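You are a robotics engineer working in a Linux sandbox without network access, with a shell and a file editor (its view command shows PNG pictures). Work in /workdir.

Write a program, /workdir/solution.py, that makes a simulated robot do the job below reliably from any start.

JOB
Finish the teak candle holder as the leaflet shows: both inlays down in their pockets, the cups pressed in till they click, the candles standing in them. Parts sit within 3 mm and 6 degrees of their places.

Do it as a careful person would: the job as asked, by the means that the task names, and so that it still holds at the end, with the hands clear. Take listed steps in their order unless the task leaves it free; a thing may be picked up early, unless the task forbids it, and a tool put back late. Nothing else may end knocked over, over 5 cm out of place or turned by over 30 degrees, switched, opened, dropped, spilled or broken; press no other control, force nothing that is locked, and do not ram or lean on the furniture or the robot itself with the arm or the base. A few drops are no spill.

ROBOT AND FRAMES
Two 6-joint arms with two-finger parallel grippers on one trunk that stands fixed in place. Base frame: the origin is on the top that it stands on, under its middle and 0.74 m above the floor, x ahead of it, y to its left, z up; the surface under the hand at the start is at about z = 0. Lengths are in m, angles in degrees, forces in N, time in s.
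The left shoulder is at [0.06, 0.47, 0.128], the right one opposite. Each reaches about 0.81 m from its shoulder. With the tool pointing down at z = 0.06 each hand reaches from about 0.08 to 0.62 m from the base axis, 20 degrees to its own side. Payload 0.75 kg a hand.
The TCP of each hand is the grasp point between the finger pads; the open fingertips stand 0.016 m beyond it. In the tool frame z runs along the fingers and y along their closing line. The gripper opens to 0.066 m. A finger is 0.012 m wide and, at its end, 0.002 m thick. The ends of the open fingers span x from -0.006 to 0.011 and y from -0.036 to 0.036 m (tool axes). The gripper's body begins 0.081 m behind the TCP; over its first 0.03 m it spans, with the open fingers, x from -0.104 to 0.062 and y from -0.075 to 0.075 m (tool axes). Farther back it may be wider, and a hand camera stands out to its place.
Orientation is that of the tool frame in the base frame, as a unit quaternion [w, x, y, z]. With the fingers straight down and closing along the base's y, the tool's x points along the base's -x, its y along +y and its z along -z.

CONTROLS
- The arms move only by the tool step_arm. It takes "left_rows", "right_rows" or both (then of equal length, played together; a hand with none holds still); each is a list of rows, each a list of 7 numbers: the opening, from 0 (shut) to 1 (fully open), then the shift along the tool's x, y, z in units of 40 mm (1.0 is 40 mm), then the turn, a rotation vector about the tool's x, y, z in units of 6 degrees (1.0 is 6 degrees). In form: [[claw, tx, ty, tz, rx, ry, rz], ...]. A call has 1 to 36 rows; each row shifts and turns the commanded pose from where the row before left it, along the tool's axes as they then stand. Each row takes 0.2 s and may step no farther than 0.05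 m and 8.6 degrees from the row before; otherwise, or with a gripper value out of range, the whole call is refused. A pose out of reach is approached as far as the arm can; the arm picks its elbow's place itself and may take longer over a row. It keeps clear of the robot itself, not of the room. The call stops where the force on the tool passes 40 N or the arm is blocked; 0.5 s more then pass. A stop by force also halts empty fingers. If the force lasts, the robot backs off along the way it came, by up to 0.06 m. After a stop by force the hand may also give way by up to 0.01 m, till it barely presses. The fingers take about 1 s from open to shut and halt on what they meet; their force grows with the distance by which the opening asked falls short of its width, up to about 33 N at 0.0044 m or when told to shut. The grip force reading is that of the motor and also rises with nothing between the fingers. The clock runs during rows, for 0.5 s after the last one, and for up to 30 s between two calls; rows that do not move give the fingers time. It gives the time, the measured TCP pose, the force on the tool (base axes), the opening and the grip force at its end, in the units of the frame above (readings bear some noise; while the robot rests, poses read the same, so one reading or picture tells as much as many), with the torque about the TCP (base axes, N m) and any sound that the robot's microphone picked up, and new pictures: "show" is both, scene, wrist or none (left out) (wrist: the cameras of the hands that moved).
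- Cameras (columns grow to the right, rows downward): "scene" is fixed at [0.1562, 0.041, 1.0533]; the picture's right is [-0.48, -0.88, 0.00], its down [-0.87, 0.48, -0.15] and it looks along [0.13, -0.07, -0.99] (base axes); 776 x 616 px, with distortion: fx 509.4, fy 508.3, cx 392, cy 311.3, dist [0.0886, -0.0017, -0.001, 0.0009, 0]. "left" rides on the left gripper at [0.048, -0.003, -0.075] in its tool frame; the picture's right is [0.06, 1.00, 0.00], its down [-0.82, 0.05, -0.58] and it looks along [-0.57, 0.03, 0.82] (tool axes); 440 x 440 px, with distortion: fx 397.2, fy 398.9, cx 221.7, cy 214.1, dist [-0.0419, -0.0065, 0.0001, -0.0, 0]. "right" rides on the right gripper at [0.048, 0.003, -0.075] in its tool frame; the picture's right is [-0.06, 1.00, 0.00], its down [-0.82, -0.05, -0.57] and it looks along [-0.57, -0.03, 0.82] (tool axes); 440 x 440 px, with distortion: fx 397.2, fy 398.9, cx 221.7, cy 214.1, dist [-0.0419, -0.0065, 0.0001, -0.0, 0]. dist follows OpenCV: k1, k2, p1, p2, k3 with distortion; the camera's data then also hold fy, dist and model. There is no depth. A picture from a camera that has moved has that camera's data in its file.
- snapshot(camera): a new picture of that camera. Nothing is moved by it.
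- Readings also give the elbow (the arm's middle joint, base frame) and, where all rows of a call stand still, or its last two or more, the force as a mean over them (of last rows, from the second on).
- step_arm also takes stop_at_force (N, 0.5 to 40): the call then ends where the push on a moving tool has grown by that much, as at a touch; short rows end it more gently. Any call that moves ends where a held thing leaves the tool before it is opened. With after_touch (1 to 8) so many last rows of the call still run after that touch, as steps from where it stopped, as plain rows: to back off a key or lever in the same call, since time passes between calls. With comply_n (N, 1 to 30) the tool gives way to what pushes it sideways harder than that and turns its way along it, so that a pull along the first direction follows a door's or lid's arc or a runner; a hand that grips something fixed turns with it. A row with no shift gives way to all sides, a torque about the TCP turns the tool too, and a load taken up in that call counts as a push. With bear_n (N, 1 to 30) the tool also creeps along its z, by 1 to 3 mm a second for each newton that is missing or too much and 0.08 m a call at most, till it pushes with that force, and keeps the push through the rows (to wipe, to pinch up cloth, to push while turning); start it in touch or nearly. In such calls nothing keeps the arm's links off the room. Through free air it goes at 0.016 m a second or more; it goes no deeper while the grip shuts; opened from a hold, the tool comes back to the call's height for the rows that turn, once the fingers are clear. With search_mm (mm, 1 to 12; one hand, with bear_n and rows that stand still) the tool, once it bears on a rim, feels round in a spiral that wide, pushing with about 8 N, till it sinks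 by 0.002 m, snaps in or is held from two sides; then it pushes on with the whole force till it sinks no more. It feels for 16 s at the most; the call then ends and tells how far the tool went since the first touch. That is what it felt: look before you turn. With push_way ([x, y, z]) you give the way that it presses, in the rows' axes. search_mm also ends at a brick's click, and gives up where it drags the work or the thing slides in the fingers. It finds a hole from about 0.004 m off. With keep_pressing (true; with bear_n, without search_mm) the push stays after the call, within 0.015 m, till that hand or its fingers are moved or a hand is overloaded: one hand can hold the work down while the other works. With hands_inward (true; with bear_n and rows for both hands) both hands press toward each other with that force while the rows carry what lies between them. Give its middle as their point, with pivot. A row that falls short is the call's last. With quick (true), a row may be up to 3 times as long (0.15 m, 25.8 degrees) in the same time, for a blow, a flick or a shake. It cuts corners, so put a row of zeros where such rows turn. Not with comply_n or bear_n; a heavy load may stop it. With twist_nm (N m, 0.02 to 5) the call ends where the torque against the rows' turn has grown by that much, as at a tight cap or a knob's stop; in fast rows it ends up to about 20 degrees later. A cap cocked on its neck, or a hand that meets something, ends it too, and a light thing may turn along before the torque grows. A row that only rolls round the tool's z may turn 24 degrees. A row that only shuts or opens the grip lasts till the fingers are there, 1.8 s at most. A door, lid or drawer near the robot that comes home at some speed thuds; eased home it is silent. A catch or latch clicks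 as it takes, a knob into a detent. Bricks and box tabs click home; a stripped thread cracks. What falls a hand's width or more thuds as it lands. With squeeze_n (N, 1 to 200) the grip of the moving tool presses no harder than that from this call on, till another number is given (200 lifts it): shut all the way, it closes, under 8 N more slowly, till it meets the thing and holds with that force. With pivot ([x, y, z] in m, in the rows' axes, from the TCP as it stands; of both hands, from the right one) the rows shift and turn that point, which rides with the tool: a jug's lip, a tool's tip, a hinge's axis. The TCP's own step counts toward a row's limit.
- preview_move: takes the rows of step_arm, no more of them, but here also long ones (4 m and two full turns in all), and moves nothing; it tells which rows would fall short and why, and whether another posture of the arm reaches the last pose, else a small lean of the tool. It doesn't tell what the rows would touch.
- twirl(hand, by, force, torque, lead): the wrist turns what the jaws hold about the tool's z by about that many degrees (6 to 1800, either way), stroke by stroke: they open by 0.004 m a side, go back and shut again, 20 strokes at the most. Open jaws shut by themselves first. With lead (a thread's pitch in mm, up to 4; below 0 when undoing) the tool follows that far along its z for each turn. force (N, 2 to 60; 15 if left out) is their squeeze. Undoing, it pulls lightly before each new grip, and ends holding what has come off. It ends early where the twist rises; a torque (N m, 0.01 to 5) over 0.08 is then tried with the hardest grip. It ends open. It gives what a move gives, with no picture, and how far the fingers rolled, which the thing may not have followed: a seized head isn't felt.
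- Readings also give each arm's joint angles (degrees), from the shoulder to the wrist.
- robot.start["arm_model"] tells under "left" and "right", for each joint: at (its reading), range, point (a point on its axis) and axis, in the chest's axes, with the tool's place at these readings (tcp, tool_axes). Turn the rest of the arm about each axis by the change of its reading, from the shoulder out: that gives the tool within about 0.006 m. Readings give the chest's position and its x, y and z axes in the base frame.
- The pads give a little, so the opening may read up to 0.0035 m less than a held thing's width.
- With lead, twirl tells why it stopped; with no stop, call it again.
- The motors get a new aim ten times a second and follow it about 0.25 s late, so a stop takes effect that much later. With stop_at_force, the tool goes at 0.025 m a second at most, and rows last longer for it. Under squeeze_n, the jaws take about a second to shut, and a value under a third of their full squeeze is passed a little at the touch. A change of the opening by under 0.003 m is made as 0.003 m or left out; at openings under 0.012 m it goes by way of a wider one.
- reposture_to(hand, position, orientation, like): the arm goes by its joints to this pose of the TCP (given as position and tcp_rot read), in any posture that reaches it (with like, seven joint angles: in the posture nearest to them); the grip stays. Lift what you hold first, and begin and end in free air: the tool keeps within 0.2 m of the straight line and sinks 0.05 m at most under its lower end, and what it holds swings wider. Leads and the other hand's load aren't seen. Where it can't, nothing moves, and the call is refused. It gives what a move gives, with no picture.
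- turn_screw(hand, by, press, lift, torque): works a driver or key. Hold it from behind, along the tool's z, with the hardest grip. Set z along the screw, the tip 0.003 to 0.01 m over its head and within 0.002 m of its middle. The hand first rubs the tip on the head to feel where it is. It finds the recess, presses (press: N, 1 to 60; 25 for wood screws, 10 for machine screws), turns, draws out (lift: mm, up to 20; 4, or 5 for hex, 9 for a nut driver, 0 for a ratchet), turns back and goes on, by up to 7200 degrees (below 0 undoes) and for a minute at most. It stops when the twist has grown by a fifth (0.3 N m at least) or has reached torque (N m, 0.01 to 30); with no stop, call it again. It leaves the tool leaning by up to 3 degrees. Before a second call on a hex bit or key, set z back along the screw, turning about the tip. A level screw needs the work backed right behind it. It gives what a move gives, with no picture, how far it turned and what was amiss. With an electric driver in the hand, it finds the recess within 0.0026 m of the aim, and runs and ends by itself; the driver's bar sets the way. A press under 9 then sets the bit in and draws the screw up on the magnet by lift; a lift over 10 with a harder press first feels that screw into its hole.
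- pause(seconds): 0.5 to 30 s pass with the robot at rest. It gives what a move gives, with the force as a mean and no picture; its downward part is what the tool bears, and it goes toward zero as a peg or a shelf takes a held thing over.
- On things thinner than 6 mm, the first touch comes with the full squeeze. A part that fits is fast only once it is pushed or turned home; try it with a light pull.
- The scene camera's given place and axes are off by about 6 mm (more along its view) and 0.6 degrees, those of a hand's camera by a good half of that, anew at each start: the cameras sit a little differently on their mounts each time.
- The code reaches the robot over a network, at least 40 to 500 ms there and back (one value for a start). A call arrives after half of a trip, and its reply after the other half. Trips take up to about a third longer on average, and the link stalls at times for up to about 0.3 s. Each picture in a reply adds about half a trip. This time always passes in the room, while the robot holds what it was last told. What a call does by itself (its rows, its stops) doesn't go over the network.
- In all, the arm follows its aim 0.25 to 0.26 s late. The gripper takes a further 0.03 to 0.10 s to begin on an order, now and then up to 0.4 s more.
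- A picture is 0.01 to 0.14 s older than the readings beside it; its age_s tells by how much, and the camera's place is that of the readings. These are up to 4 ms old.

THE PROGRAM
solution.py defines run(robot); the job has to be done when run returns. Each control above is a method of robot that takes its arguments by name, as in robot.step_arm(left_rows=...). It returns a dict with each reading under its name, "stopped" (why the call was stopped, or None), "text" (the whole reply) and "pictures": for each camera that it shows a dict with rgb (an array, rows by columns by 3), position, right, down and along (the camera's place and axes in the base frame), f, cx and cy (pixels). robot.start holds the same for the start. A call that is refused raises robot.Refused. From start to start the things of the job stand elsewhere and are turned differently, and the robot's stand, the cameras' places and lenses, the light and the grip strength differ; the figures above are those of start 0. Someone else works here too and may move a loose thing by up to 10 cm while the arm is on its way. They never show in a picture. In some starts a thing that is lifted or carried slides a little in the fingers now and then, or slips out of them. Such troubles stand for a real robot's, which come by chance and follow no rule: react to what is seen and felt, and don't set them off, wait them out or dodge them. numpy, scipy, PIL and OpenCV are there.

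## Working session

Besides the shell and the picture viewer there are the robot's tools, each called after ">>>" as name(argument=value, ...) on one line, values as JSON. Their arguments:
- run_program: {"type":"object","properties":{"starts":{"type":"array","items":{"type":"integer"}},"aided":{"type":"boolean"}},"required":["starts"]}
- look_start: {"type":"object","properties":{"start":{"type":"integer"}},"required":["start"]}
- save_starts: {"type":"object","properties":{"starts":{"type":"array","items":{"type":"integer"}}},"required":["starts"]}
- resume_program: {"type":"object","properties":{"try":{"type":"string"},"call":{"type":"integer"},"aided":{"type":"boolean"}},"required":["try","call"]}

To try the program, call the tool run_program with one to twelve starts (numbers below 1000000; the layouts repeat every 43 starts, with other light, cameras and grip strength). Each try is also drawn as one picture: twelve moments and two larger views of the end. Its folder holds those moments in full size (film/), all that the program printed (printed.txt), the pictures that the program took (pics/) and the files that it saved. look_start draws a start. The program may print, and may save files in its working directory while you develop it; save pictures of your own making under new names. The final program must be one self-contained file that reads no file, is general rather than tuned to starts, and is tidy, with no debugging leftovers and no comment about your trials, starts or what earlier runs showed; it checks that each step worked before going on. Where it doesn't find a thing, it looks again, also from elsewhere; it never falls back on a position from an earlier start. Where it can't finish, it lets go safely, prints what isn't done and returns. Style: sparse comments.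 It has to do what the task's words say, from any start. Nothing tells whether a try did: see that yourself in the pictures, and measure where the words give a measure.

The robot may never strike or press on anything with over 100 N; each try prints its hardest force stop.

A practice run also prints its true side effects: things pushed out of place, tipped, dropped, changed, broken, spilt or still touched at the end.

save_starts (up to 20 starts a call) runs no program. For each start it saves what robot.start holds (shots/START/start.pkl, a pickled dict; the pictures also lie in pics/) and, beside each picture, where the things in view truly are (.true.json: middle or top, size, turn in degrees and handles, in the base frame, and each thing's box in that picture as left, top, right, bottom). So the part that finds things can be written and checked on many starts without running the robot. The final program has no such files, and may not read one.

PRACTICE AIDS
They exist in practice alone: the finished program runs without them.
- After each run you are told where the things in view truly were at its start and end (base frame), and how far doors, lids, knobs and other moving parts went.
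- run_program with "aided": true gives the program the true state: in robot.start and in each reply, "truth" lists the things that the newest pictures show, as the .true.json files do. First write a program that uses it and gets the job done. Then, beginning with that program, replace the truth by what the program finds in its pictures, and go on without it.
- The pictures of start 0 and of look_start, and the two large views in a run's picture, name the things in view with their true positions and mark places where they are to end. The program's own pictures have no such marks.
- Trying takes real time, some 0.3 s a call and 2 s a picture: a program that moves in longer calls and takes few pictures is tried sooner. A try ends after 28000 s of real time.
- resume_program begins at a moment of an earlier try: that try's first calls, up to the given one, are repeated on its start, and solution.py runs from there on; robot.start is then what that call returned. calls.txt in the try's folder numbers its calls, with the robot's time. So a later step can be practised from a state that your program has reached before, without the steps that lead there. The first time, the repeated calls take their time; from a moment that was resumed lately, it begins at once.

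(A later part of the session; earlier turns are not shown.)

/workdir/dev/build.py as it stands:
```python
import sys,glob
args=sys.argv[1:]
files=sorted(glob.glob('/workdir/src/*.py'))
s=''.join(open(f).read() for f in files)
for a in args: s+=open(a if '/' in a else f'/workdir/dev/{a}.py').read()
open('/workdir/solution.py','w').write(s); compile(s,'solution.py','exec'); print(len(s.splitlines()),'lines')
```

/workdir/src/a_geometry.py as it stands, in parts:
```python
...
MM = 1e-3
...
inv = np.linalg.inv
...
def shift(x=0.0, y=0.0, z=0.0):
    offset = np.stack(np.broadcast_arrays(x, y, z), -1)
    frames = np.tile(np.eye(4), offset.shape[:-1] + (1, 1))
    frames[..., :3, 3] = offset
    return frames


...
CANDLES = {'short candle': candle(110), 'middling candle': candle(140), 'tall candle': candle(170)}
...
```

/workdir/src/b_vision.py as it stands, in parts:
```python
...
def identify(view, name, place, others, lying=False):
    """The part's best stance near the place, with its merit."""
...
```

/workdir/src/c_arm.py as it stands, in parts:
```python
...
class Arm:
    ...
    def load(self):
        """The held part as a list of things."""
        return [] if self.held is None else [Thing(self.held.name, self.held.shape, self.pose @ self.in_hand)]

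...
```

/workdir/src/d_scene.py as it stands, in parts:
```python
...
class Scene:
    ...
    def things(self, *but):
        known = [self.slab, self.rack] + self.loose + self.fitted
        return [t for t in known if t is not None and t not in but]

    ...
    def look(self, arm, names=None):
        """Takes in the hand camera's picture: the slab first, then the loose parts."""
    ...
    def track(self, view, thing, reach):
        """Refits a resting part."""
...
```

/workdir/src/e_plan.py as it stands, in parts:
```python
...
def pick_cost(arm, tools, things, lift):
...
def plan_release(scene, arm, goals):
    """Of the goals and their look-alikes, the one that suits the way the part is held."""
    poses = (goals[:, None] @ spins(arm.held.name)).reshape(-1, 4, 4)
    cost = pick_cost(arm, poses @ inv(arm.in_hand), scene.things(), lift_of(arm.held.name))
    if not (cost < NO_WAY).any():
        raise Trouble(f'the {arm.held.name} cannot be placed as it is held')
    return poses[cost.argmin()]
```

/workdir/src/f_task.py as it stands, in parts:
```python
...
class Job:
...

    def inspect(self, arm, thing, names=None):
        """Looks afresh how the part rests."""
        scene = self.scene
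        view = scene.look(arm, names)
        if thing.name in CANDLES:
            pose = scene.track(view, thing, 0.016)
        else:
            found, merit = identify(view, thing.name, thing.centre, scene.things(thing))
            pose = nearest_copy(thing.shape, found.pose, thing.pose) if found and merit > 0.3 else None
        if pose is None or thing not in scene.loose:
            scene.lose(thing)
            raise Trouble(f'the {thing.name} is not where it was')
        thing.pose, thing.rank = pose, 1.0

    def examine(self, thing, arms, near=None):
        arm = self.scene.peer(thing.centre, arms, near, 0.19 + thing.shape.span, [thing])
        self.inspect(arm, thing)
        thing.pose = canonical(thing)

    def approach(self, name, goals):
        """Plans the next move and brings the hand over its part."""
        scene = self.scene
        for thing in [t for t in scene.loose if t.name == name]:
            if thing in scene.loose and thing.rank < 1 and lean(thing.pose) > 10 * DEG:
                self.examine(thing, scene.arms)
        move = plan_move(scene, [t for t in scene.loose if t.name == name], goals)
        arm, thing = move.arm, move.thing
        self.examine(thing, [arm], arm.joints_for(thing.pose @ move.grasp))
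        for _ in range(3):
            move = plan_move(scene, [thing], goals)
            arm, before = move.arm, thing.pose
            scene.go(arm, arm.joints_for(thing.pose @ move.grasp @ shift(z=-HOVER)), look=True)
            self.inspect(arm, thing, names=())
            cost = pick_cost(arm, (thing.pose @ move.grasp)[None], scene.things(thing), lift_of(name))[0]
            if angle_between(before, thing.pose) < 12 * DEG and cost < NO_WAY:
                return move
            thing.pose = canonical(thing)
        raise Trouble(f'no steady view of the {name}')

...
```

View /workdir/pics/z.png

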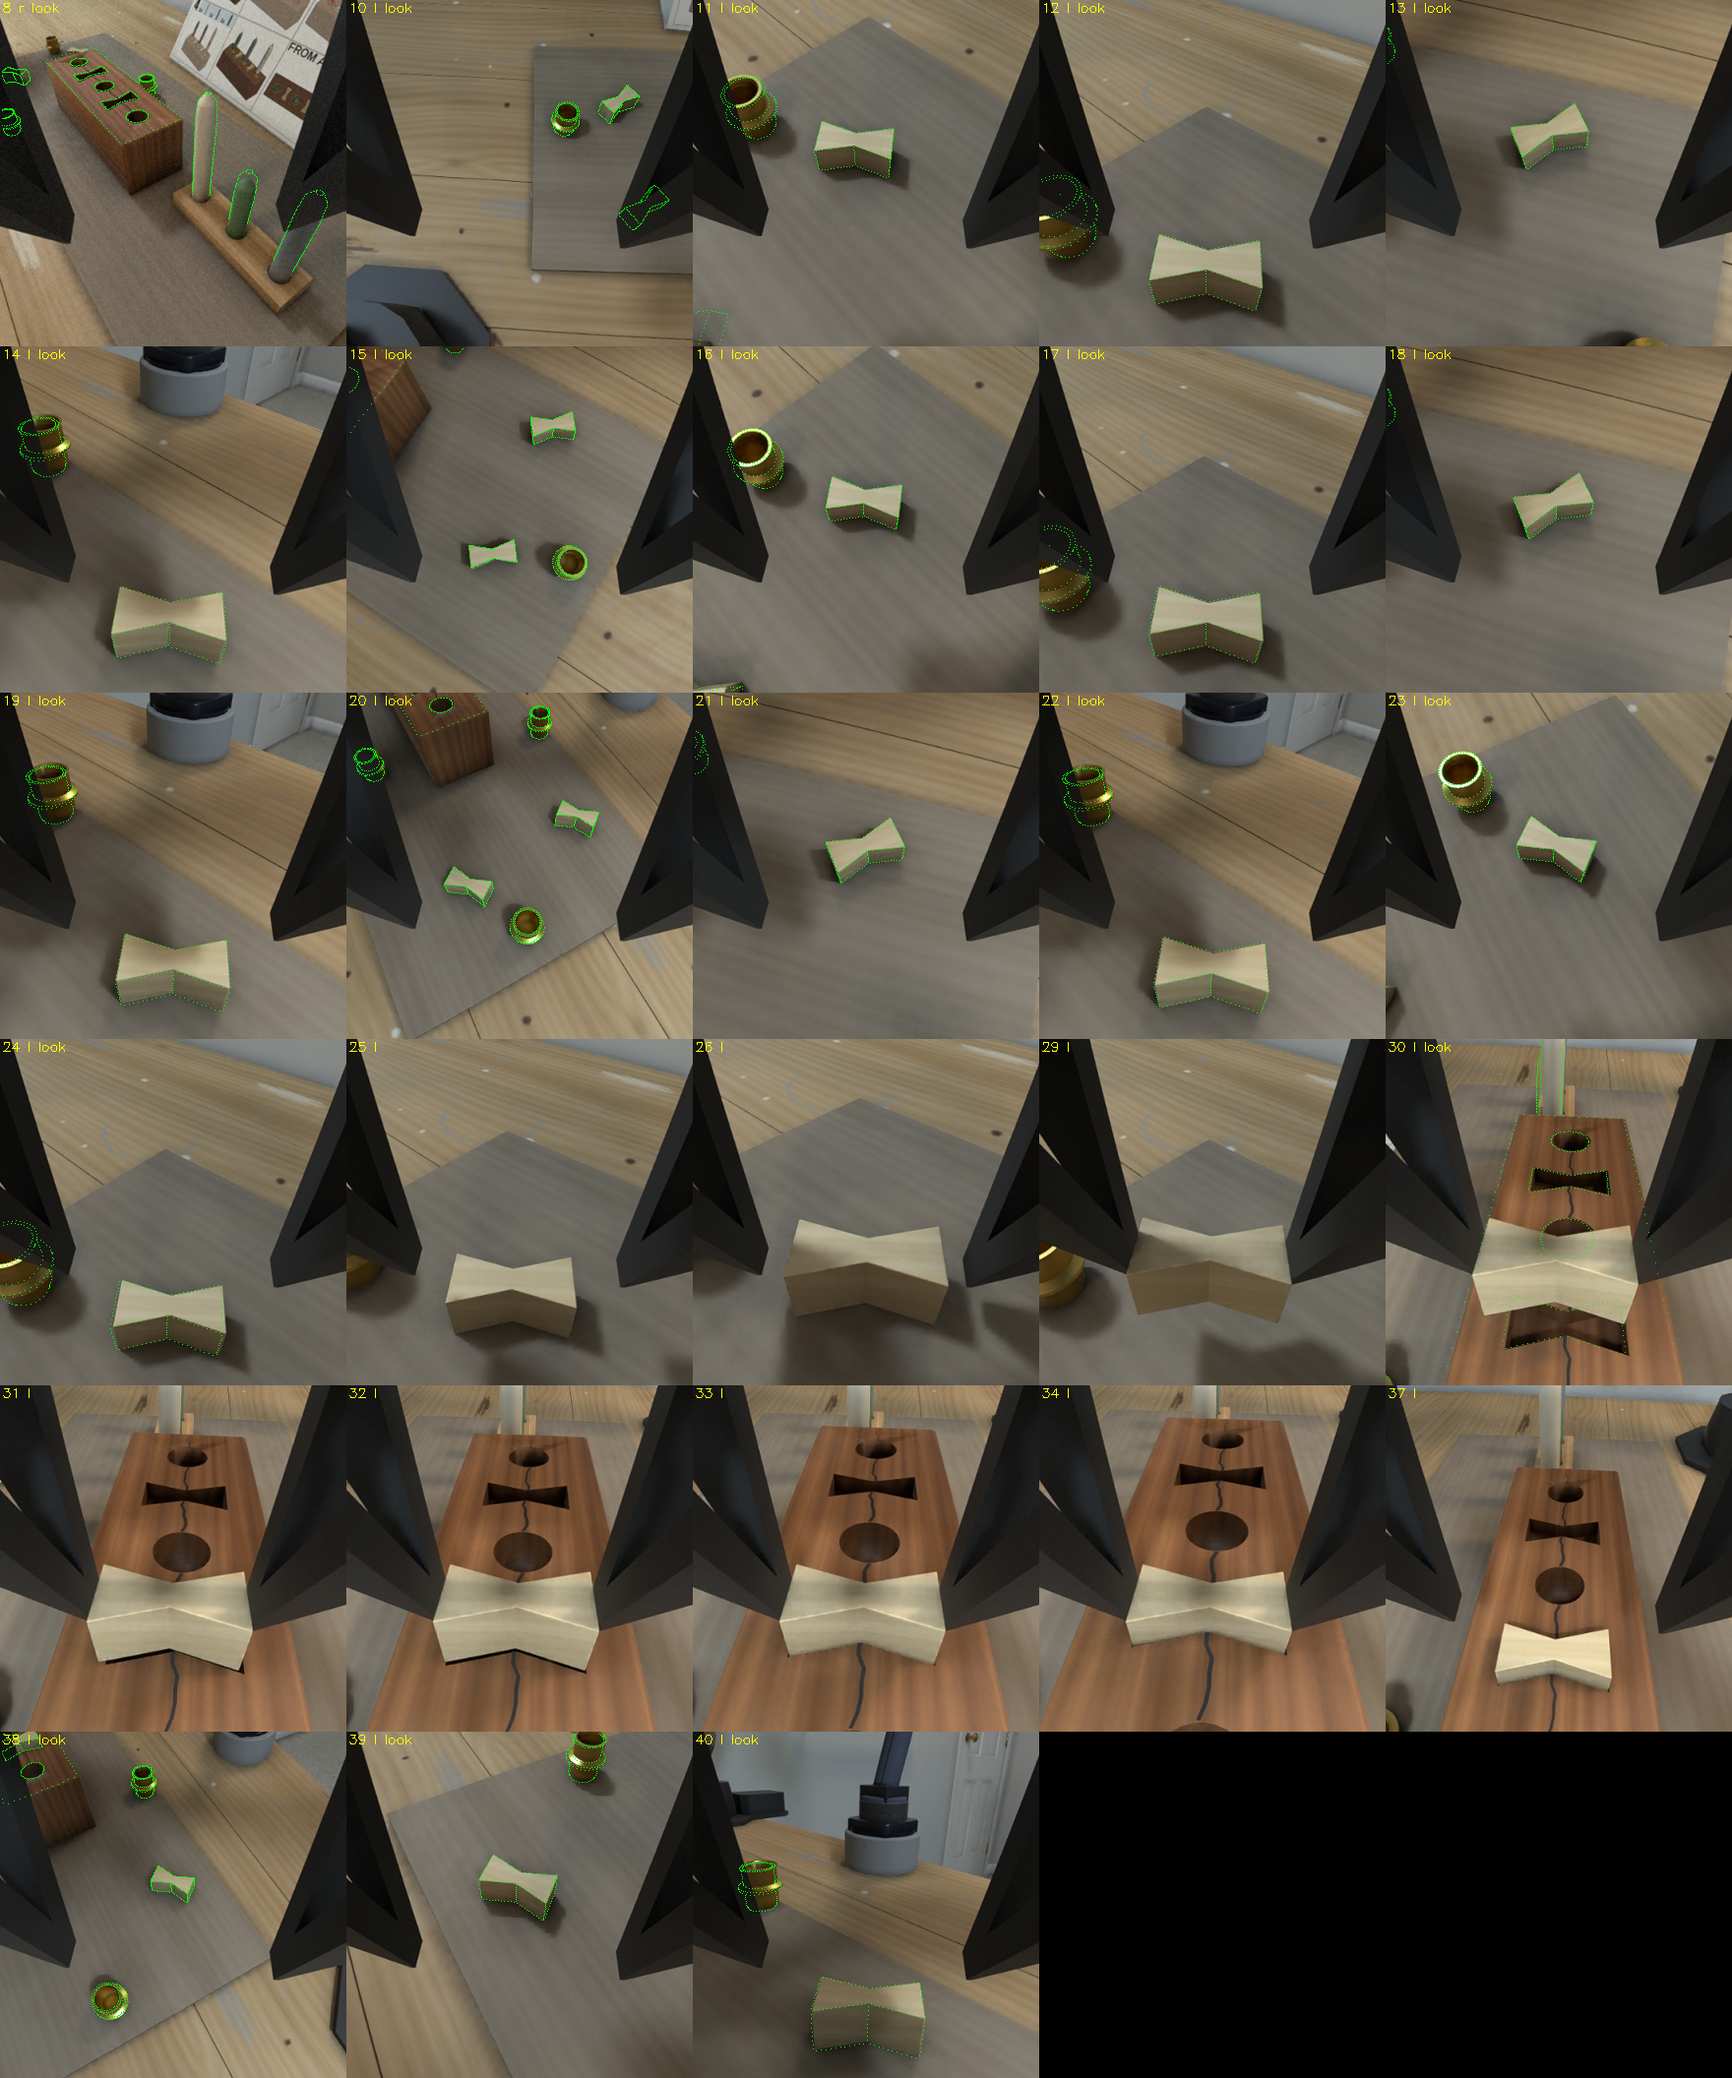

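```bash
cd /workdir && python3 - <<'E'
def sub(f,a,b,n=1):
    s=open(f).read(); assert s.count(a)>=1,(f,a); open(f,'w').write(s.replace(a,b) if n==0 else s.replace(a,b,n))
sub('src/f_task.py','''    def inspect(self, arm, thing, names=None):
        """Looks afresh how the part rests."""
        scene = self.scene
        view = scene.look(arm, names)
        if thing.name in CANDLES:
            pose = scene.track(view, thing, 0.016)
        else:
            found, merit = identify(view, thing.name, thing.centre, scene.things(thing))
''','''    def inspect(self, arm, thing, afresh=False):
        """Finds the part again where it was; afresh, in whichever way it rests."""
        scene = self.scene
        view = scene.look(arm, None if afresh else ())
        if thing.name in CANDLES or not afresh:
            pose = scene.track(view, thing, 0.014)
        else:
            found, merit = identify(view, thing.name, thing.centre * [1, 1, 0], scene.things(thing))
''')
sub('src/f_task.py',"self.inspect(arm, thing)\n        thing.pose = canonical","self.inspect(arm, thing, afresh=True)\n        thing.pose = canonical")
sub('src/f_task.py',"self.inspect(arm, thing, names=())","self.inspect(arm, thing)")
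sub('src/e_plan.py',"cost = pick_cost(arm, poses @ inv(arm.in_hand),","cost = pick_cost(arm, shift(z=4 * MM) @ poses @ inv(arm.in_hand),")
E
python3 dev/build.py spy shim
```

```text
1674 lines
```

>>> run_program(starts=[0,14,30,5], aided=true)

```text
start 0: the program ran to its end; ended at 591 s after 214 calls; force stops 0; side effects: none; picture: runs/011_start0/film.png
truly, at the start (base frame, m): teak slab middle [0.333, -0.075, 0.054], turned -88.0 degrees; butterfly inlay middle [0.391, 0.223, 0.021], turned -140.0 degrees; butterfly inlay middle [0.234, 0.199, 0.021], turned 41.0 degrees; short candle middle [0.362, -0.344, 0.064], turned -88.0 degrees; middling candle middle [0.364, -0.409, 0.079], turned -88.0 degrees; tall candle middle [0.36, -0.279, 0.094], turned -88.0 degrees; brass candle cup middle [0.442, -0.003, 0.028], turned -58.0 degrees; brass candle cup middle [0.194, 0.03, 0.028], turned -95.0 degrees; brass candle cup middle [0.355, 0.296, 0.028], turned 46.0 degrees; candle work board middle [0.353, -0.074, 0.017], turned -88.0 degrees; candle holder leaflet middle [0.661, -0.09, 0.133], turned -92.0 degrees
truly, at the end (base frame, m): teak slab middle [0.332, -0.076, 0.054], turned -89.0 degrees; butterfly inlay middle [0.331, -0.029, 0.099], turned 91.0 degrees; butterfly inlay middle [0.333, -0.124, 0.099], turned -89.0 degrees; short candle middle [0.331, 0.018, 0.142], turned -144.0 degrees; middling candle middle [0.332, -0.076, 0.157], turned -48.0 degrees; tall candle middle [0.335, -0.171, 0.172], turned -81.0 degrees; brass candle cup middle [0.335, -0.171, 0.1], turned -28.0 degrees; brass candle cup middle [0.332, -0.076, 0.1], turned -104.0 degrees; brass candle cup middle [0.33, 0.019, 0.1], turned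 -1.0 degrees
the slab does not show
the slab does not show
the short candle is not where it was
wall 992 cpu 115 pics 160

start 14: the program ran to its end; ended at 713 s after 244 calls; force stops 0; side effects: none; picture: runs/011_start14/film.png
truly, at the start (base frame, m): teak slab middle [0.35, 0.062, 0.054], turned -165.0 degrees; butterfly inlay middle [0.388, 0.427, 0.02], turned 20.0 degrees; butterfly inlay middle [0.215, 0.275, 0.021], turned -115.0 degrees; short candle middle [0.367, -0.259, 0.064], turned -90.0 degrees; middling candle middle [0.368, -0.324, 0.079], turned -90.0 degrees; tall candle middle [0.367, -0.194, 0.094], turned -90.0 degrees; brass candle cup middle [0.344, 0.252, 0.028], turned 135.0 degrees; brass candle cup middle [0.447, 0.197, 0.028], turned 176.0 degrees; brass candle cup middle [0.413, 0.351, 0.028], turned -70.0 degrees; candle work board middle [0.367, 0.011, 0.017], turned -90.0 degrees; candle holder leaflet middle [0.652, 0.056, 0.133], turned -91.0 degrees
truly, at the end (base frame, m): teak slab middle [0.35, 0.062, 0.054], turned -165.0 degrees; butterfly inlay middle [0.304, 0.05, 0.099], turned 15.0 degrees; butterfly inlay middle [0.396, 0.074, 0.099], turned 15.0 degrees; short candle middle [0.442, 0.086, 0.142], turned -120.0 degrees; middling candle middle [0.35, 0.062, 0.157], turned 140.0 degrees; tall candle middle [0.258, 0.038, 0.172], turned -54.0 degrees; brass candle cup middle [0.258, 0.038, 0.1], turned 172.0 degrees; brass candle cup middle [0.442, 0.086, 0.1], turned -118.0 degrees; brass candle cup middle [0.35, 0.062, 0.1], turned -54.0 degrees
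the slab does not show
the slab does not show
the slab does not show
wall 1135 cpu 113 pics 176

start 30: the program ran to its end; ended at 568 s after 170 calls; force stops 0; side effects: none; picture: runs/011_start30/film.png
truly, at the start (base frame, m): teak slab middle [0.312, -0.01, 0.054], turned 74.0 degrees; butterfly inlay middle [0.491, 0.292, 0.021], turned -56.0 degrees; butterfly inlay middle [0.246, 0.366, 0.021], turned 29.0 degrees; short candle middle [0.376, -0.266, 0.064], turned -90.0 degrees; middling candle middle [0.376, -0.331, 0.079], turned -90.0 degrees; tall candle middle [0.377, -0.201, 0.094], turned -90.0 degrees; brass candle cup middle [0.267, 0.243, 0.028], turned 95.0 degrees; brass candle cup middle [0.464, 0.081, 0.028], turned -170.0 degrees; brass candle cup middle [0.464, 0.022, 0.028], turned 102.0 degrees; candle work board middle [0.378, 0.004, 0.017], turned -90.0 degrees; candle holder leaflet middle [0.662, 0.035, 0.133], turned -90.0 degrees
truly, at the end (base frame, m): teak slab middle [0.312, -0.011, 0.054], turned 74.0 degrees; butterfly inlay middle [0.325, 0.034, 0.099], turned -106.0 degrees; butterfly inlay middle [0.299, -0.057, 0.099], turned -106.0 degrees; short candle middle [0.294, -0.058, 0.129], turned 161.0 degrees; middling candle middle [0.376, -0.331, 0.079], turned -90.0 degrees; tall candle middle [0.377, -0.201, 0.094], turned -90.0 degrees; brass candle cup middle [0.338, 0.08, 0.1], turned 53.0 degrees; brass candle cup middle [0.312, -0.011, 0.1], turned 125.0 degrees; brass candle cup middle [0.286, -0.102, 0.1], turned 99.0 degrees; candle work board middle [0.378, 0.004, 0.017], turned -90.0 degrees; candle holder leaflet middle [0.662, 0.035, 0.133], turned -90.0 degrees
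no clear way for the right arm
no clear way for the right arm
the short candle is not where it was
no short candle found
no short candle found
CRASH    ~^^^^^^^^^
  File "solution.py", line 1578, in deliver
    raise Trouble(f'the {name} is not in place')
<run_path>.Trouble: the short candle is not in place

wall 889 cpu 159 pics 124

start 5: the program ran to its end; ended at 661 s after 278 calls; force stops 0; side effects: none; picture: runs/011_start5/film.png
truly, at the start (base frame, m): teak slab middle [0.303, -0.072, 0.054], turned -9.0 degrees; butterfly inlay middle [0.207, 0.206, 0.021], turned -170.0 degrees; butterfly inlay middle [0.281, 0.299, 0.021], turned -45.0 degrees; short candle middle [0.376, -0.294, 0.064], turned -88.0 degrees; middling candle middle [0.378, -0.358, 0.079], turned -88.0 degrees; tall candle middle [0.374, -0.229, 0.094], turned -88.0 degrees; brass candle cup middle [0.433, 0.263, 0.028], turned 105.0 degrees; brass candle cup middle [0.354, 0.275, 0.028], turned 49.0 degrees; brass candle cup middle [0.339, 0.116, 0.028], turned 10.0 degrees; candle work board middle [0.368, -0.024, 0.017], turned -88.0 degrees; candle holder leaflet middle [0.665, 0.003, 0.133], turned -90.0 degrees
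truly, at the end (base frame, m): teak slab middle [0.302, -0.072, 0.054], turned -9.0 degrees; butterfly inlay middle [0.349, -0.08, 0.099], turned -9.0 degrees; butterfly inlay middle [0.255, -0.064, 0.099], turned -9.0 degrees; short candle middle [0.208, -0.056, 0.142], turned -57.0 degrees; middling candle middle [0.302, -0.072, 0.157], turned -44.0 degrees; tall candle middle [0.396, -0.087, 0.172], turned -102.0 degrees; brass candle cup middle [0.208, -0.056, 0.1], turned 105.0 degrees; brass candle cup middle [0.302, -0.072, 0.1], turned 47.0 degrees; brass candle cup middle [0.396, -0.087, 0.1], turned -16.0 degrees
the slab does not show
the slab does not show
the slab does not show
the slab does not show
the slab does not show
wall 1098 cpu 127 pics 195
```

```bash
cd /workdir && cut -c1-175 runs/011_start0/spy.txt | grep -v inspect; python3 -c "
import json
for t in json.load(open('shots/0/pics/000_scene.true.json'))['things']: print(t)" | cut -c1-250
```

```text
 10 survey [330.4 -73. ] -88.1 [('cup', [441.0, -2.0], 1), ('cup', [190.0, 32.0], 1), ('inl', [240.0, 211.0], 2), ('tal', [358.0, -279.0], 1), ('sho', [370.0, -338.0], 2), ('m
 10 plan inlay [391.2 227.   18.1] lean 1 left tilt 10 final 0 cost 0.5
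 11 plan inlay [386.1 227.2  22. ] lean 1 left tilt 10 final 0 cost 0.5
 17 picked open 47.0 F 32.6 off [-1.5 -0.   2.1  0.7  0.1 -0.5]
 18   miss [ 0.2  4.7 35.8 -0.2  0.1  0.2] hold 0.84 slab 0.90/211 Fz 3.8 tip [ 4.4  0.2 13.4] 9.5
 19   miss [-1.5  1.8 15.3  0.3  0.6  0.1] hold 0.85 slab 0.89/235 Fz 2.4 tip [ 4.4  0.2 13.4] 9.6
 20   miss [-0.6 -0.2 12.4  0.3  0.2 -0.1] hold 0.84 slab 0.88/235 Fz 2.0 tip [ 4.4  0.2 13.4] 9.5
 21   miss [ 1.2  0.8 12.4  0.3 -0.6  0.4] hold 0.87 slab 0.89/235 Fz 5.2 tip [ 4.4  0.2 13.4] 9.7
 22   miss [ 2.3 -2.7 12.4 -0.2 -0.3 -0.4] hold 0.86 slab 0.90/237 Fz 4.3 tip [ 4.4  0.2 13.4] 9.7
 23   miss [-1.2  1.8 12.4  0.6 -0.   0.3] hold 0.84 slab 0.90/225 Fz 6.9 tip [ 4.3  0.2 13.4] 9.5
 24   miss [-0.5 -0.4  7.1 -0.7  0.9 -0.3] hold 0.84 slab 0.89/235 Fz 3.2 tip [ 4.6  0.1 13.4] 10.2
 25   miss [-0.7 -0.3  0.8 -0.6  0.6 -0.2] hold 0.87 slab 0.86/234 Fz 10.2 tip [ 4.7  0.1 13.4] 10.3
 28 FITTED inlay t 99.6
 28 plan inlay [240.3 210.7  18.3] lean 2 left tilt 30 final 0 cost 1.9
 29 plan inlay [226.5 201.3  21.5] lean 1 left tilt 30 final 0 cost 1.9
 35 picked open 46.8 F 33.1 off [-0.5 -0.1  1.3  0.2 -0.6  0.2]
 36   miss [ 0.   0.1 29.1 -0.3  1.4 -0.2] hold 0.71 slab 0.87/60 Fz 2.1 tip [ 9.4  0.3 13.8] 31.1
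 37   miss [-0.5  0.1 15.6 -0.1  0.3  0.1] hold 0.76 slab 0.85/56 Fz 1.7 tip [ 9.5  0.2 13.6] 31.1
 38   miss [ 0.3  0.7 14.2  0.2 -0.1 -0. ] hold 0.75 slab 0.82/58 Fz 2.5 tip [ 9.5  0.2 13.6] 31.0
 39   miss [-2.5 -0.4  9.2  0.1 -0.  -0.3] hold 0.80 slab 0.71/47 Fz 0.8 tip [10.  -0.1 12.7] 31.0
 40   miss [ 4.3 -0.5 11.7 -0.  -0.9 -0.1] hold 0.76 slab 0.73/58 Fz 4.4 tip [ 9.5  0.2 13.6] 30.9
 41   miss [-3.3 -0.7 11.4 -0.2  0.3 -0.4] hold 0.63 slab 0.73/43 Fz 2.0 tip [10.  -0.1 12.8] 31.1
 42   miss [ 0.3  0.4 11.4  0.6 -0.4  0.9] hold 0.76 slab 0.56/65 Fz 4.7 tip [ 9.5  0.1 13.5] 30.9
 43   miss [ 2.8  0.8 11.6  0.   0.6 -0.2] hold 0.76 slab 0.51/65 Fz -0.3 tip [ 9.5  0.1 13.6] 31.0
 44   miss [ 0.9 -0.2 10.9 -0.3 -0.  -0.4] hold 0.71 slab 0.73/65 Fz 3.8 tip [ 9.   0.5 14.5] 31.0
 45 TROUBLE measure the slab does not show
 52 plan inlay [475.  80.  21.] lean 0 left tilt 30 final 0 cost 1.7
 53 plan inlay [474.4  79.2  21.9] lean 1 left tilt 30 final 0 cost 1.7
 59 picked open 46.8 F 32.6 off [ 0.4  0.1  0.6  0.5  0.1 -0.1]
 60   miss [ 1.8  1.4 36.8  0.7  0.4 -0.1] hold 0.74 slab 0.93/76 Fz 2.5 tip [ 8.3  0.1 14.3] 30.1
 61   miss [-1.1  2.2 15.2  0.1  1.2  0.5] hold 0.77 slab 0.53/65 Fz 2.2 tip [ 8.2  0.1 14.6] 30.3
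 62   miss [ 0.1  0.1 11.5  0.4 -0.4  0.9] hold 0.75 slab 0.53/65 Fz 1.5 tip [ 8.1  0.2 14.9] 30.1
 63   miss [ 1.   0.5 10.8 -0.1 -0.9  0.6] hold 0.75 slab 0.52/66 Fz 3.3 tip [ 8.   0.3 15. ] 30.1
 64   miss [ 0.2  0.1 11.5 -0.4  0.  -0.1] hold 0.74 slab 0.62/65 Fz -0.5 tip [ 8.   0.3 15.1] 30.2
 65   miss [ 0.5  0.2 11.2 -0.1 -0.1  0.1] hold 0.75 slab 0.62/66 Fz 2.3 tip [ 8.   0.4 15.1] 30.2
 66   miss [-0.3 -0.1 11.9 -0.2  0.  -0.2] hold 0.76 slab 0.57/67 Fz 0.5 tip [ 8.   0.4 15.1] 30.2
 67   miss [-0.  -0.  11.7 -0.2 -0.2  0.1] hold 0.75 slab 0.64/65 Fz 3.1 tip [ 8.   0.3 15. ] 30.1
 68   miss [-1.1 -0.1 12.6 -0.2 -0.1 -0.3] hold 0.75 slab 0.66/66 Fz 3.8 tip [ 8.   0.4 15.1] 30.3
 69   miss [ 0.   0.  11.6  0.3 -0.1  0.4] hold 0.74 slab 0.66/66 Fz 1.2 tip [ 8.   0.4 15.2] 30.3
 70   miss [-3.5 -0.1 11.4 -0.3  0.4 -1.3] hold 0.75 slab 0.71/49 Fz 1.5 tip [ 8.7  0.1 14.1] 30.6
 71   miss [ 2.9  0.  11.8  0.2  0.8 -0.6] hold 0.75 slab 0.55/66 Fz 2.7 tip [ 8.1 -0.1 14.9] 30.3
 72   miss [-1.  -0.1  8.6 -0.3 -0.3 -0.4] hold 0.79 slab 0.51/51 Fz 1.0 tip [ 8.6  0.1 14.1] 30.5
 73   miss [-0.5 -0.5  0.6 -0.3 -0.5  0.1] hold 0.79 slab 0.76/104 Fz 4.8 tip [ 8.7  0.1 14.1] 30.4
 76 FITTED inlay t 234.7
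 76 plan cup [189.5  31.5  28.2] lean 1 right tilt 0 final 1 cost 0.1
 78 plan cup [187.7  31.7  29.2] lean 1 right tilt 0 final 1 cost 0.1
 84 picked open 25.7 F 32.9 off [ 0.1 -0.1  2.7  0.2 -0.   0.5]
 85   miss [-0.2 -0.5 42.6  0.4 -0.3  0. ] hold 0.79 slab 0.85/98 Fz 2.3 tip [ 0.   0.1 21.2] 0.2
 86   miss [-0.8 -0.7 28.1  0.3  0.5  0. ] hold 0.82 slab 0.81/110 Fz 0.3 tip [-0.   0.2 21.3] 0.1
 87   miss [ 0.5 -1.  19.  -0.5  0.1 -0. ] hold 0.84 slab 0.84/128 Fz 2.2 tip [ 0.   0.1 21.2] 0.2
 88   miss [-0.1  0.5 15.1  0.1  0.3  0. ] hold 0.80 slab 0.84/129 Fz 2.9 tip [-0.1  0.1 21.3] 0.1
 89   miss [ 0.7 -1.9 19.5 -0.2 -0.1  0. ] hold 0.84 slab 0.84/131 Fz 12.6 tip [ 0.1  0.1 21.2] 0.3
 90   miss [-1.6  2.2 19.9  0.5  0.2 -0. ] hold 0.83 slab 0.85/126 Fz 12.4 tip [ 0.3  0.1 21.1] 0.7
 91   miss [ 0.9  0.1 14.6  0.3 -0.5 -0. ] hold 0.84 slab 0.85/128 Fz 1.6 tip [ 0.3  0.  21.1] 0.8
 92   miss [ 0.1  0.1  2.3 -0.  -0.3  0. ] hold 0.87 slab 0.81/144 Fz 10.4 tip [ 0.3  0.1 21.2] 0.8
 93   miss [ 0.1  0.1  2.4 -0.2 -0.3  0. ] hold 0.88 slab 0.83/144 Fz 12.0 tip [ 0.3  0.1 21.1] 0.8
 94   miss [ 0.3  0.3  2.4  0.1 -0.2  0. ] hold 0.87 slab 0.84/144 Fz 10.6 tip [ 0.3  0.1 21.1] 0.9
 95 TEXT ['heard: snap']
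 95   miss [ 0.4  0.6  1.4  0.7  0.2 -0. ] hold 0.89 slab 0.83/145 Fz 17.3 tip [ 0.2 -0.4 20.9] 0.7
 96   miss [0.5 0.6 1.4 0.6 0.1 0. ] hold 0.87 slab 0.82/146 Fz 26.4 tip [ 0.1 -0.3 20.3] 0.7
 97   miss [ 0.4  0.6  1.5  0.7  0.2 -0. ] hold 0.88 slab 0.81/149 Fz 31.0 tip [ 0.1 -0.2 20.2] 0.6
101 FITTED cup t 298.0
101 plan cup [352.5 301.1  26.6] lean 1 left tilt 0 final 0 cost 0.1
103 plan cup [349.  299.   28.3] lean 0 left tilt 0 final 0 cost 0.1
109 picked open 25.7 F 33.1 off [-0.1  0.1  1.9 -0.3 -0.2  0.1]
110   miss [-2.2 -0.2 43.5  0.8  0.3 -0. ] hold 0.76 slab 0.86/245 Fz 2.8 tip [ 0.2 -0.2 22.1] 0.2
111   miss [ 0.2  0.7 24.1 -0.2  0.   0. ] hold 0.76 slab 0.85/250 Fz 1.9 tip [ 0.3 -0.2 22. ] 0.2
112   miss [-0.9  1.3 18.9  0.2  0.3 -0. ] hold 0.77 slab 0.84/244 Fz 2.4 tip [ 0.3 -0.2 22. ] 0.2
113   miss [ 0.4 -0.4 10.5 -0.4 -0.1 -0. ] hold 0.82 slab 0.82/264 Fz 1.3 tip [ 0.3 -0.2 22. ] 0.2
114   miss [ 0.7  0.2  1.1 -0.3 -0.5 -0. ] hold 0.80 slab 0.74/232 Fz 12.4 tip [ 0.3 -0.1 21.9] 0.3
115   miss [ 0.7  0.2  1.1 -0.4 -0.5  0. ] hold 0.80 slab 0.73/234 Fz 10.6 tip [ 0.4 -0.1 21.9] 0.4
116   miss [ 0.7  0.1  1.1 -0.4 -0.5 -0. ] hold 0.80 slab 0.74/232 Fz 13.2 tip [ 0.4 -0.1 21.9] 0.4
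117 TEXT ['heard: snap']
117   miss [ 0.1  0.3  0.2 -0.  -0.1  0. ] hold 0.81 slab 0.75/226 Fz 21.2 tip [ 0.3  0.1 21.8] 0.3
118   miss [ 0.2  0.3  0.  -0.2 -0.2 -0. ] hold 0.81 slab 0.75/222 Fz 28.3 tip [ 0.2  0.1 20.1] 0.2
119   miss [ 0.2  0.2  0.1 -0.2 -0.2  0. ] hold 0.81 slab 0.75/222 Fz 31.9 tip [ 0.1  0.1 20.1] 0.1
123 FITTED cup t 347.4
123 plan cup [436.1   0.1  28.9] lean 0 right tilt -10 final 0 cost 1.6
125 plan cup [437.3  -2.5  29.2] lean 1 right tilt 10 final 0 cost 1.4
133 picked open 25.7 F 32.7 off [ 0.1 -0.  -1.1  0.1  0.1 -0.1]
134   miss [ 1.6 -2.2 43.4 -0.4  0.6  0. ] hold 0.84 slab 0.59/107 Fz 1.9 tip [ 4.3  0.1 25.3] 10.0
135   miss [ 0.4  1.2 25.6 -0.2 -0.1 -0. ] hold 0.85 slab 0.61/92 Fz 2.7 tip [ 4.4  0.1 25.4] 10.1
136   miss [ 0.3  0.5 19.8  0.5  0.4  0. ] hold 0.87 slab 0.58/84 Fz 2.9 tip [ 4.3  0.1 25.4] 10.1
137   miss [ 0.4  0.1 13.5  0.1 -0.  -0. ] hold 0.87 slab 0.62/75 Fz 7.5 tip [ 4.2  0.1 25.3] 9.9
138   miss [ 0.4  0.2 13.4 -0.2 -0.2 -0. ] hold 0.90 slab 0.62/81 Fz 21.6 tip [ 5.6  0.1 23.5] 11.3
139   miss [ 0.5  0.1 13.2 -0.3  1.3  0. ] hold 0.86 slab 0.62/77 Fz 7.9 tip [ 4.7  0.2 23.5] 9.5
140   miss [ 1.2 -0.1  2.1 -0.5  0.3 -0. ] hold 0.89 slab 0.65/59 Fz 9.2 tip [ 4.6  0.1 23.5] 9.4
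141 TEXT ['heard: snap']
141   miss [ 1.  -0.5  1.2 -0.2  0.3 -0. ] hold 0.88 slab 0.59/61 Fz 23.5 tip [ 4.3 -0.3 23.2] 8.9
142   miss [ 0.9 -0.2  1.2  0.2  0.4 -0. ] hold 0.88 slab 0.62/55 Fz 27.7 tip [ 2.8 -0.4 20.9] 8.3
146 FITTED cup t 407.0
146 plan short candle [ 370.1 -337.9   63.9] lean 2 right tilt 15 final 0 cost 2.8
147 plan short candle [ 354.4 -342.8   61. ] lean 1 right tilt 15 final 0 cost 3.3
153 picked open 20.0 F 32.5 off [-0.7  0.   0.3 -0.2 -0.2 -0.3]
154 TROUBLE measure the slab does not show
161 TEXT ['heard: thud']
161 plan short candle [ 329.8 -169.   143. ] lean 0 right tilt 15 final 0 cost 2.2
162 track failed
162 lose short candle [ 329.8 -169.   143. ]
164 plan short candle [ 215.7 -199.7   19.1] lean 89 right tilt -67 final 0 cost 2.8
165 plan short candle [ 208.3 -206.    17.4] lean 90 right tilt -67 final 0 cost 2.9
172 picked open 20.0 F 33.3 off [-0.2  0.  -1.3  0.5 -0.3  0.8]
173   miss [ 5.2 -7.5 49.4  0.  -0.8  0. ] hold 0.63 slab 0.81/174 Fz -1.4 tip [-59.8   0.7  28.4] -66.7
174   miss [-1.7 -1.4 32.  -0.2  1.6  0. ] hold 0.63 slab 0.77/179 Fz -1.4 tip [-61.6   1.2  27.3] -68.4
175   miss [ 0.1  0.5 34.2 -0.  -0.3  0. ] hold 0.57 slab 0.81/174 Fz 2.9 tip [-61.    1.   27.5] -68.2
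176   miss [-0.2  0.  26.5 -0.  -0.3  0. ] hold 0.60 slab 0.78/171 Fz 2.8 tip [-60.2   0.9  27.4] -67.9
177   miss [-3.9 -2.3 18.1 -4.4  6.5 -0. ] hold 0.58 slab 0.80/142 Fz 11.1 tip [-56.3   1.2  20.6] -76.4
178   miss [-3.6 -2.6 17.9 -4.9  7.2 -0. ] hold 0.55 slab 0.80/151 Fz 15.5 tip [-56.5  -0.3  18.2] -79.0
181 FITTED short candle t 511.8
181 plan middling candle [ 359.2 -408.4   78.5] lean 0 right tilt 0 final 0 cost 0.1
182 plan middling candle [ 360.5 -409.2   81.5] lean 3 right tilt 0 final 0 cost 0.1
188 picked open 20.0 F 32.4 off [-0.9  0.   1.8 -0.5  0.2 -0.5]
189   miss [-3.6 -1.1 56.5  0.7  0.3 -0. ] hold 0.85 slab 0.71/376 Fz -3.2 tip [ 0.7 -0.8 94.1] -0.2
190   miss [ 0.  -0.2 35.1  0.4 -0.4  0. ] hold 0.90 slab 0.76/355 Fz 5.1 tip [ 0.7 -0.8 94. ] -0.2
191   miss [-0.9 -1.  30.7 -0.5 -0.  -0. ] hold 0.90 slab 0.74/350 Fz 5.1 tip [ 0.7 -0.8 93.9] -0.3
192   miss [-0.9  2.7 32.6  0.3  1.1  0. ] hold 0.88 slab 0.77/365 Fz 9.4 tip [ 0.7 -0.7 93.9] -0.3
193   miss [-0.  -0.5 25.2 -0.4 -1.   0. ] hold 0.90 slab 0.76/341 Fz 3.5 tip [ 0.9 -0.7 94.1] -0.1
194   miss [ 0.1  0.   1.2 -0.6 -0.4 -0. ] hold 0.88 slab 0.76/283 Fz 6.9 tip [ 0.9 -0.7 94.1] -0.2
195   miss [ 0.   0.   1.3 -0.8  0.1 -0. ] hold 0.88 slab 0.76/286 Fz 6.1 tip [ 0.8 -0.7 94. ] -0.2
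198 FITTED middling candle t 553.7
198 plan tall candle [ 357.9 -279.2   94.8] lean 1 right tilt 0 final 0 cost 0.1
199 plan tall candle [ 354.9 -278.2   95.7] lean 1 right tilt 0 final 0 cost 0.2
205 picked open 20.2 F 33.0 off [ 0.5 -0.1  1.5  0.6  0.3  0.4]
206   miss [-3.1 -0.4 54.3 -0.1 -0.4 -0. ] hold 0.90 slab 0.74/504 Fz -5.2 tip [ -1.2   1.4 124.4] -0.4
207   miss [ 0.9  0.7 36.5  0.5 -0.   0. ] hold 0.91 slab 0.73/416 Fz 4.0 tip [ -1.3   1.3 124.3] -0.4
208   miss [ 0.4 -0.7 31.1 -0.5  0.  -0. ] hold 0.91 slab 0.74/406 Fz 4.6 tip [ -1.3   1.2 124.3] -0.4
209   miss [-0.5  0.5 24.5  0.1 -0.1 -0. ] hold 0.87 slab 0.70/399 Fz 4.2 tip [ -1.1   1.2 124.5] -0.3
210   miss [-0.6  0.5  0.7  0.2  0.3 -0. ] hold 0.91 slab 0.70/346 Fz 6.1 tip [ -1.1   1.2 124.6] -0.3
213 FITTED tall candle t 587.6
{'name': 'teak slab', 'centre': [0.333, -0.075, 0.054], 'size': [0.27, 0.09, 0.09], 'yaw': -88.0, 'tilt': 0, 'foot_top_z': [0.009, 0.099], 'box': [327, 220, 472, 335]}
{'name': 'butterfly inlay', 'centre': [0.391, 0.223, 0.021], 'size': [0.024, 0.048, 0.024], 'yaw': -140.0, 'tilt': 0, 'foot_top_z': [0.009, 0.033], 'box': [245, 315, 265, 339]}
{'name': 'butterfly inlay', 'centre': [0.234, 0.199, 0.021], 'size': [0.024, 0.048, 0.024], 'yaw': 41.0, 'tilt': 0, 'foot_top_z': [0.009, 0.033], 'box': [295, 380, 315, 405]}
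{'name': 'short candle', 'centre': [0.362, -0.344, 0.064], 'size': [0.022, 0.022, 0.11], 'yaw': -88.0, 'tilt': 0, 'foot_top_z': [0.009, 0.119]}
{'name': 'middling candle', 'centre': [0.364, -0.409, 0.079], 'size': [0.022, 0.022, 0.14], 'yaw': -88.0, 'tilt': 0, 'foot_top_z': [0.009, 0.149], 'box': [534, 164, 554, 185]}
{'name': 'tall candle', 'centre': [0.36, -0.279, 0.094], 'size': [0.022, 0.022, 0.17], 'yaw': -88.0, 'tilt': 0, 'foot_top_z': [0.009, 0.179]}
{'name': 'brass candle cup', 'centre': [0.442, -0.003, 0.028], 'size': [0.036, 0.034, 0.037], 'yaw': -58.0, 'tilt': 0, 'foot_top_z': [0.009, 0.046], 'box': [334, 244, 352, 263]}
{'name': 'brass candle cup', 'centre': [0.194, 0.03, 0.028], 'size': [0.036, 0.034, 0.037], 'yaw': -95.0, 'tilt': 0, 'foot_top_z': [0.009, 0.046], 'box': [379, 358, 397, 376]}
{'name': 'brass candle cup', 'centre': [0.355, 0.296, 0.028], 'size': [0.036, 0.034, 0.037], 'yaw': 46.0, 'tilt': 0, 'foot_top_z': [0.009, 0.046], 'box': [220, 353, 241, 372]}
{'name': 'candle work board', 'centre': [0.353, -0.074, 0.017], 'size': [0.82, 0.34, 0.033], 'yaw': -88.0, 'tilt': 0, 'foot_top_z': [0.0, 0.033], 'box': [177, 111, 608, 455]}
{'name': 'candle holder leaflet', 'centre': [0.661, -0.09, 0.133], 'size': [0.42, 0.193, 0.265], 'yaw': -92.0, 'tilt': 0, 'foot_top_z': [0.0, 0.265], 'box': [175, -4, 438, 232]}
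```

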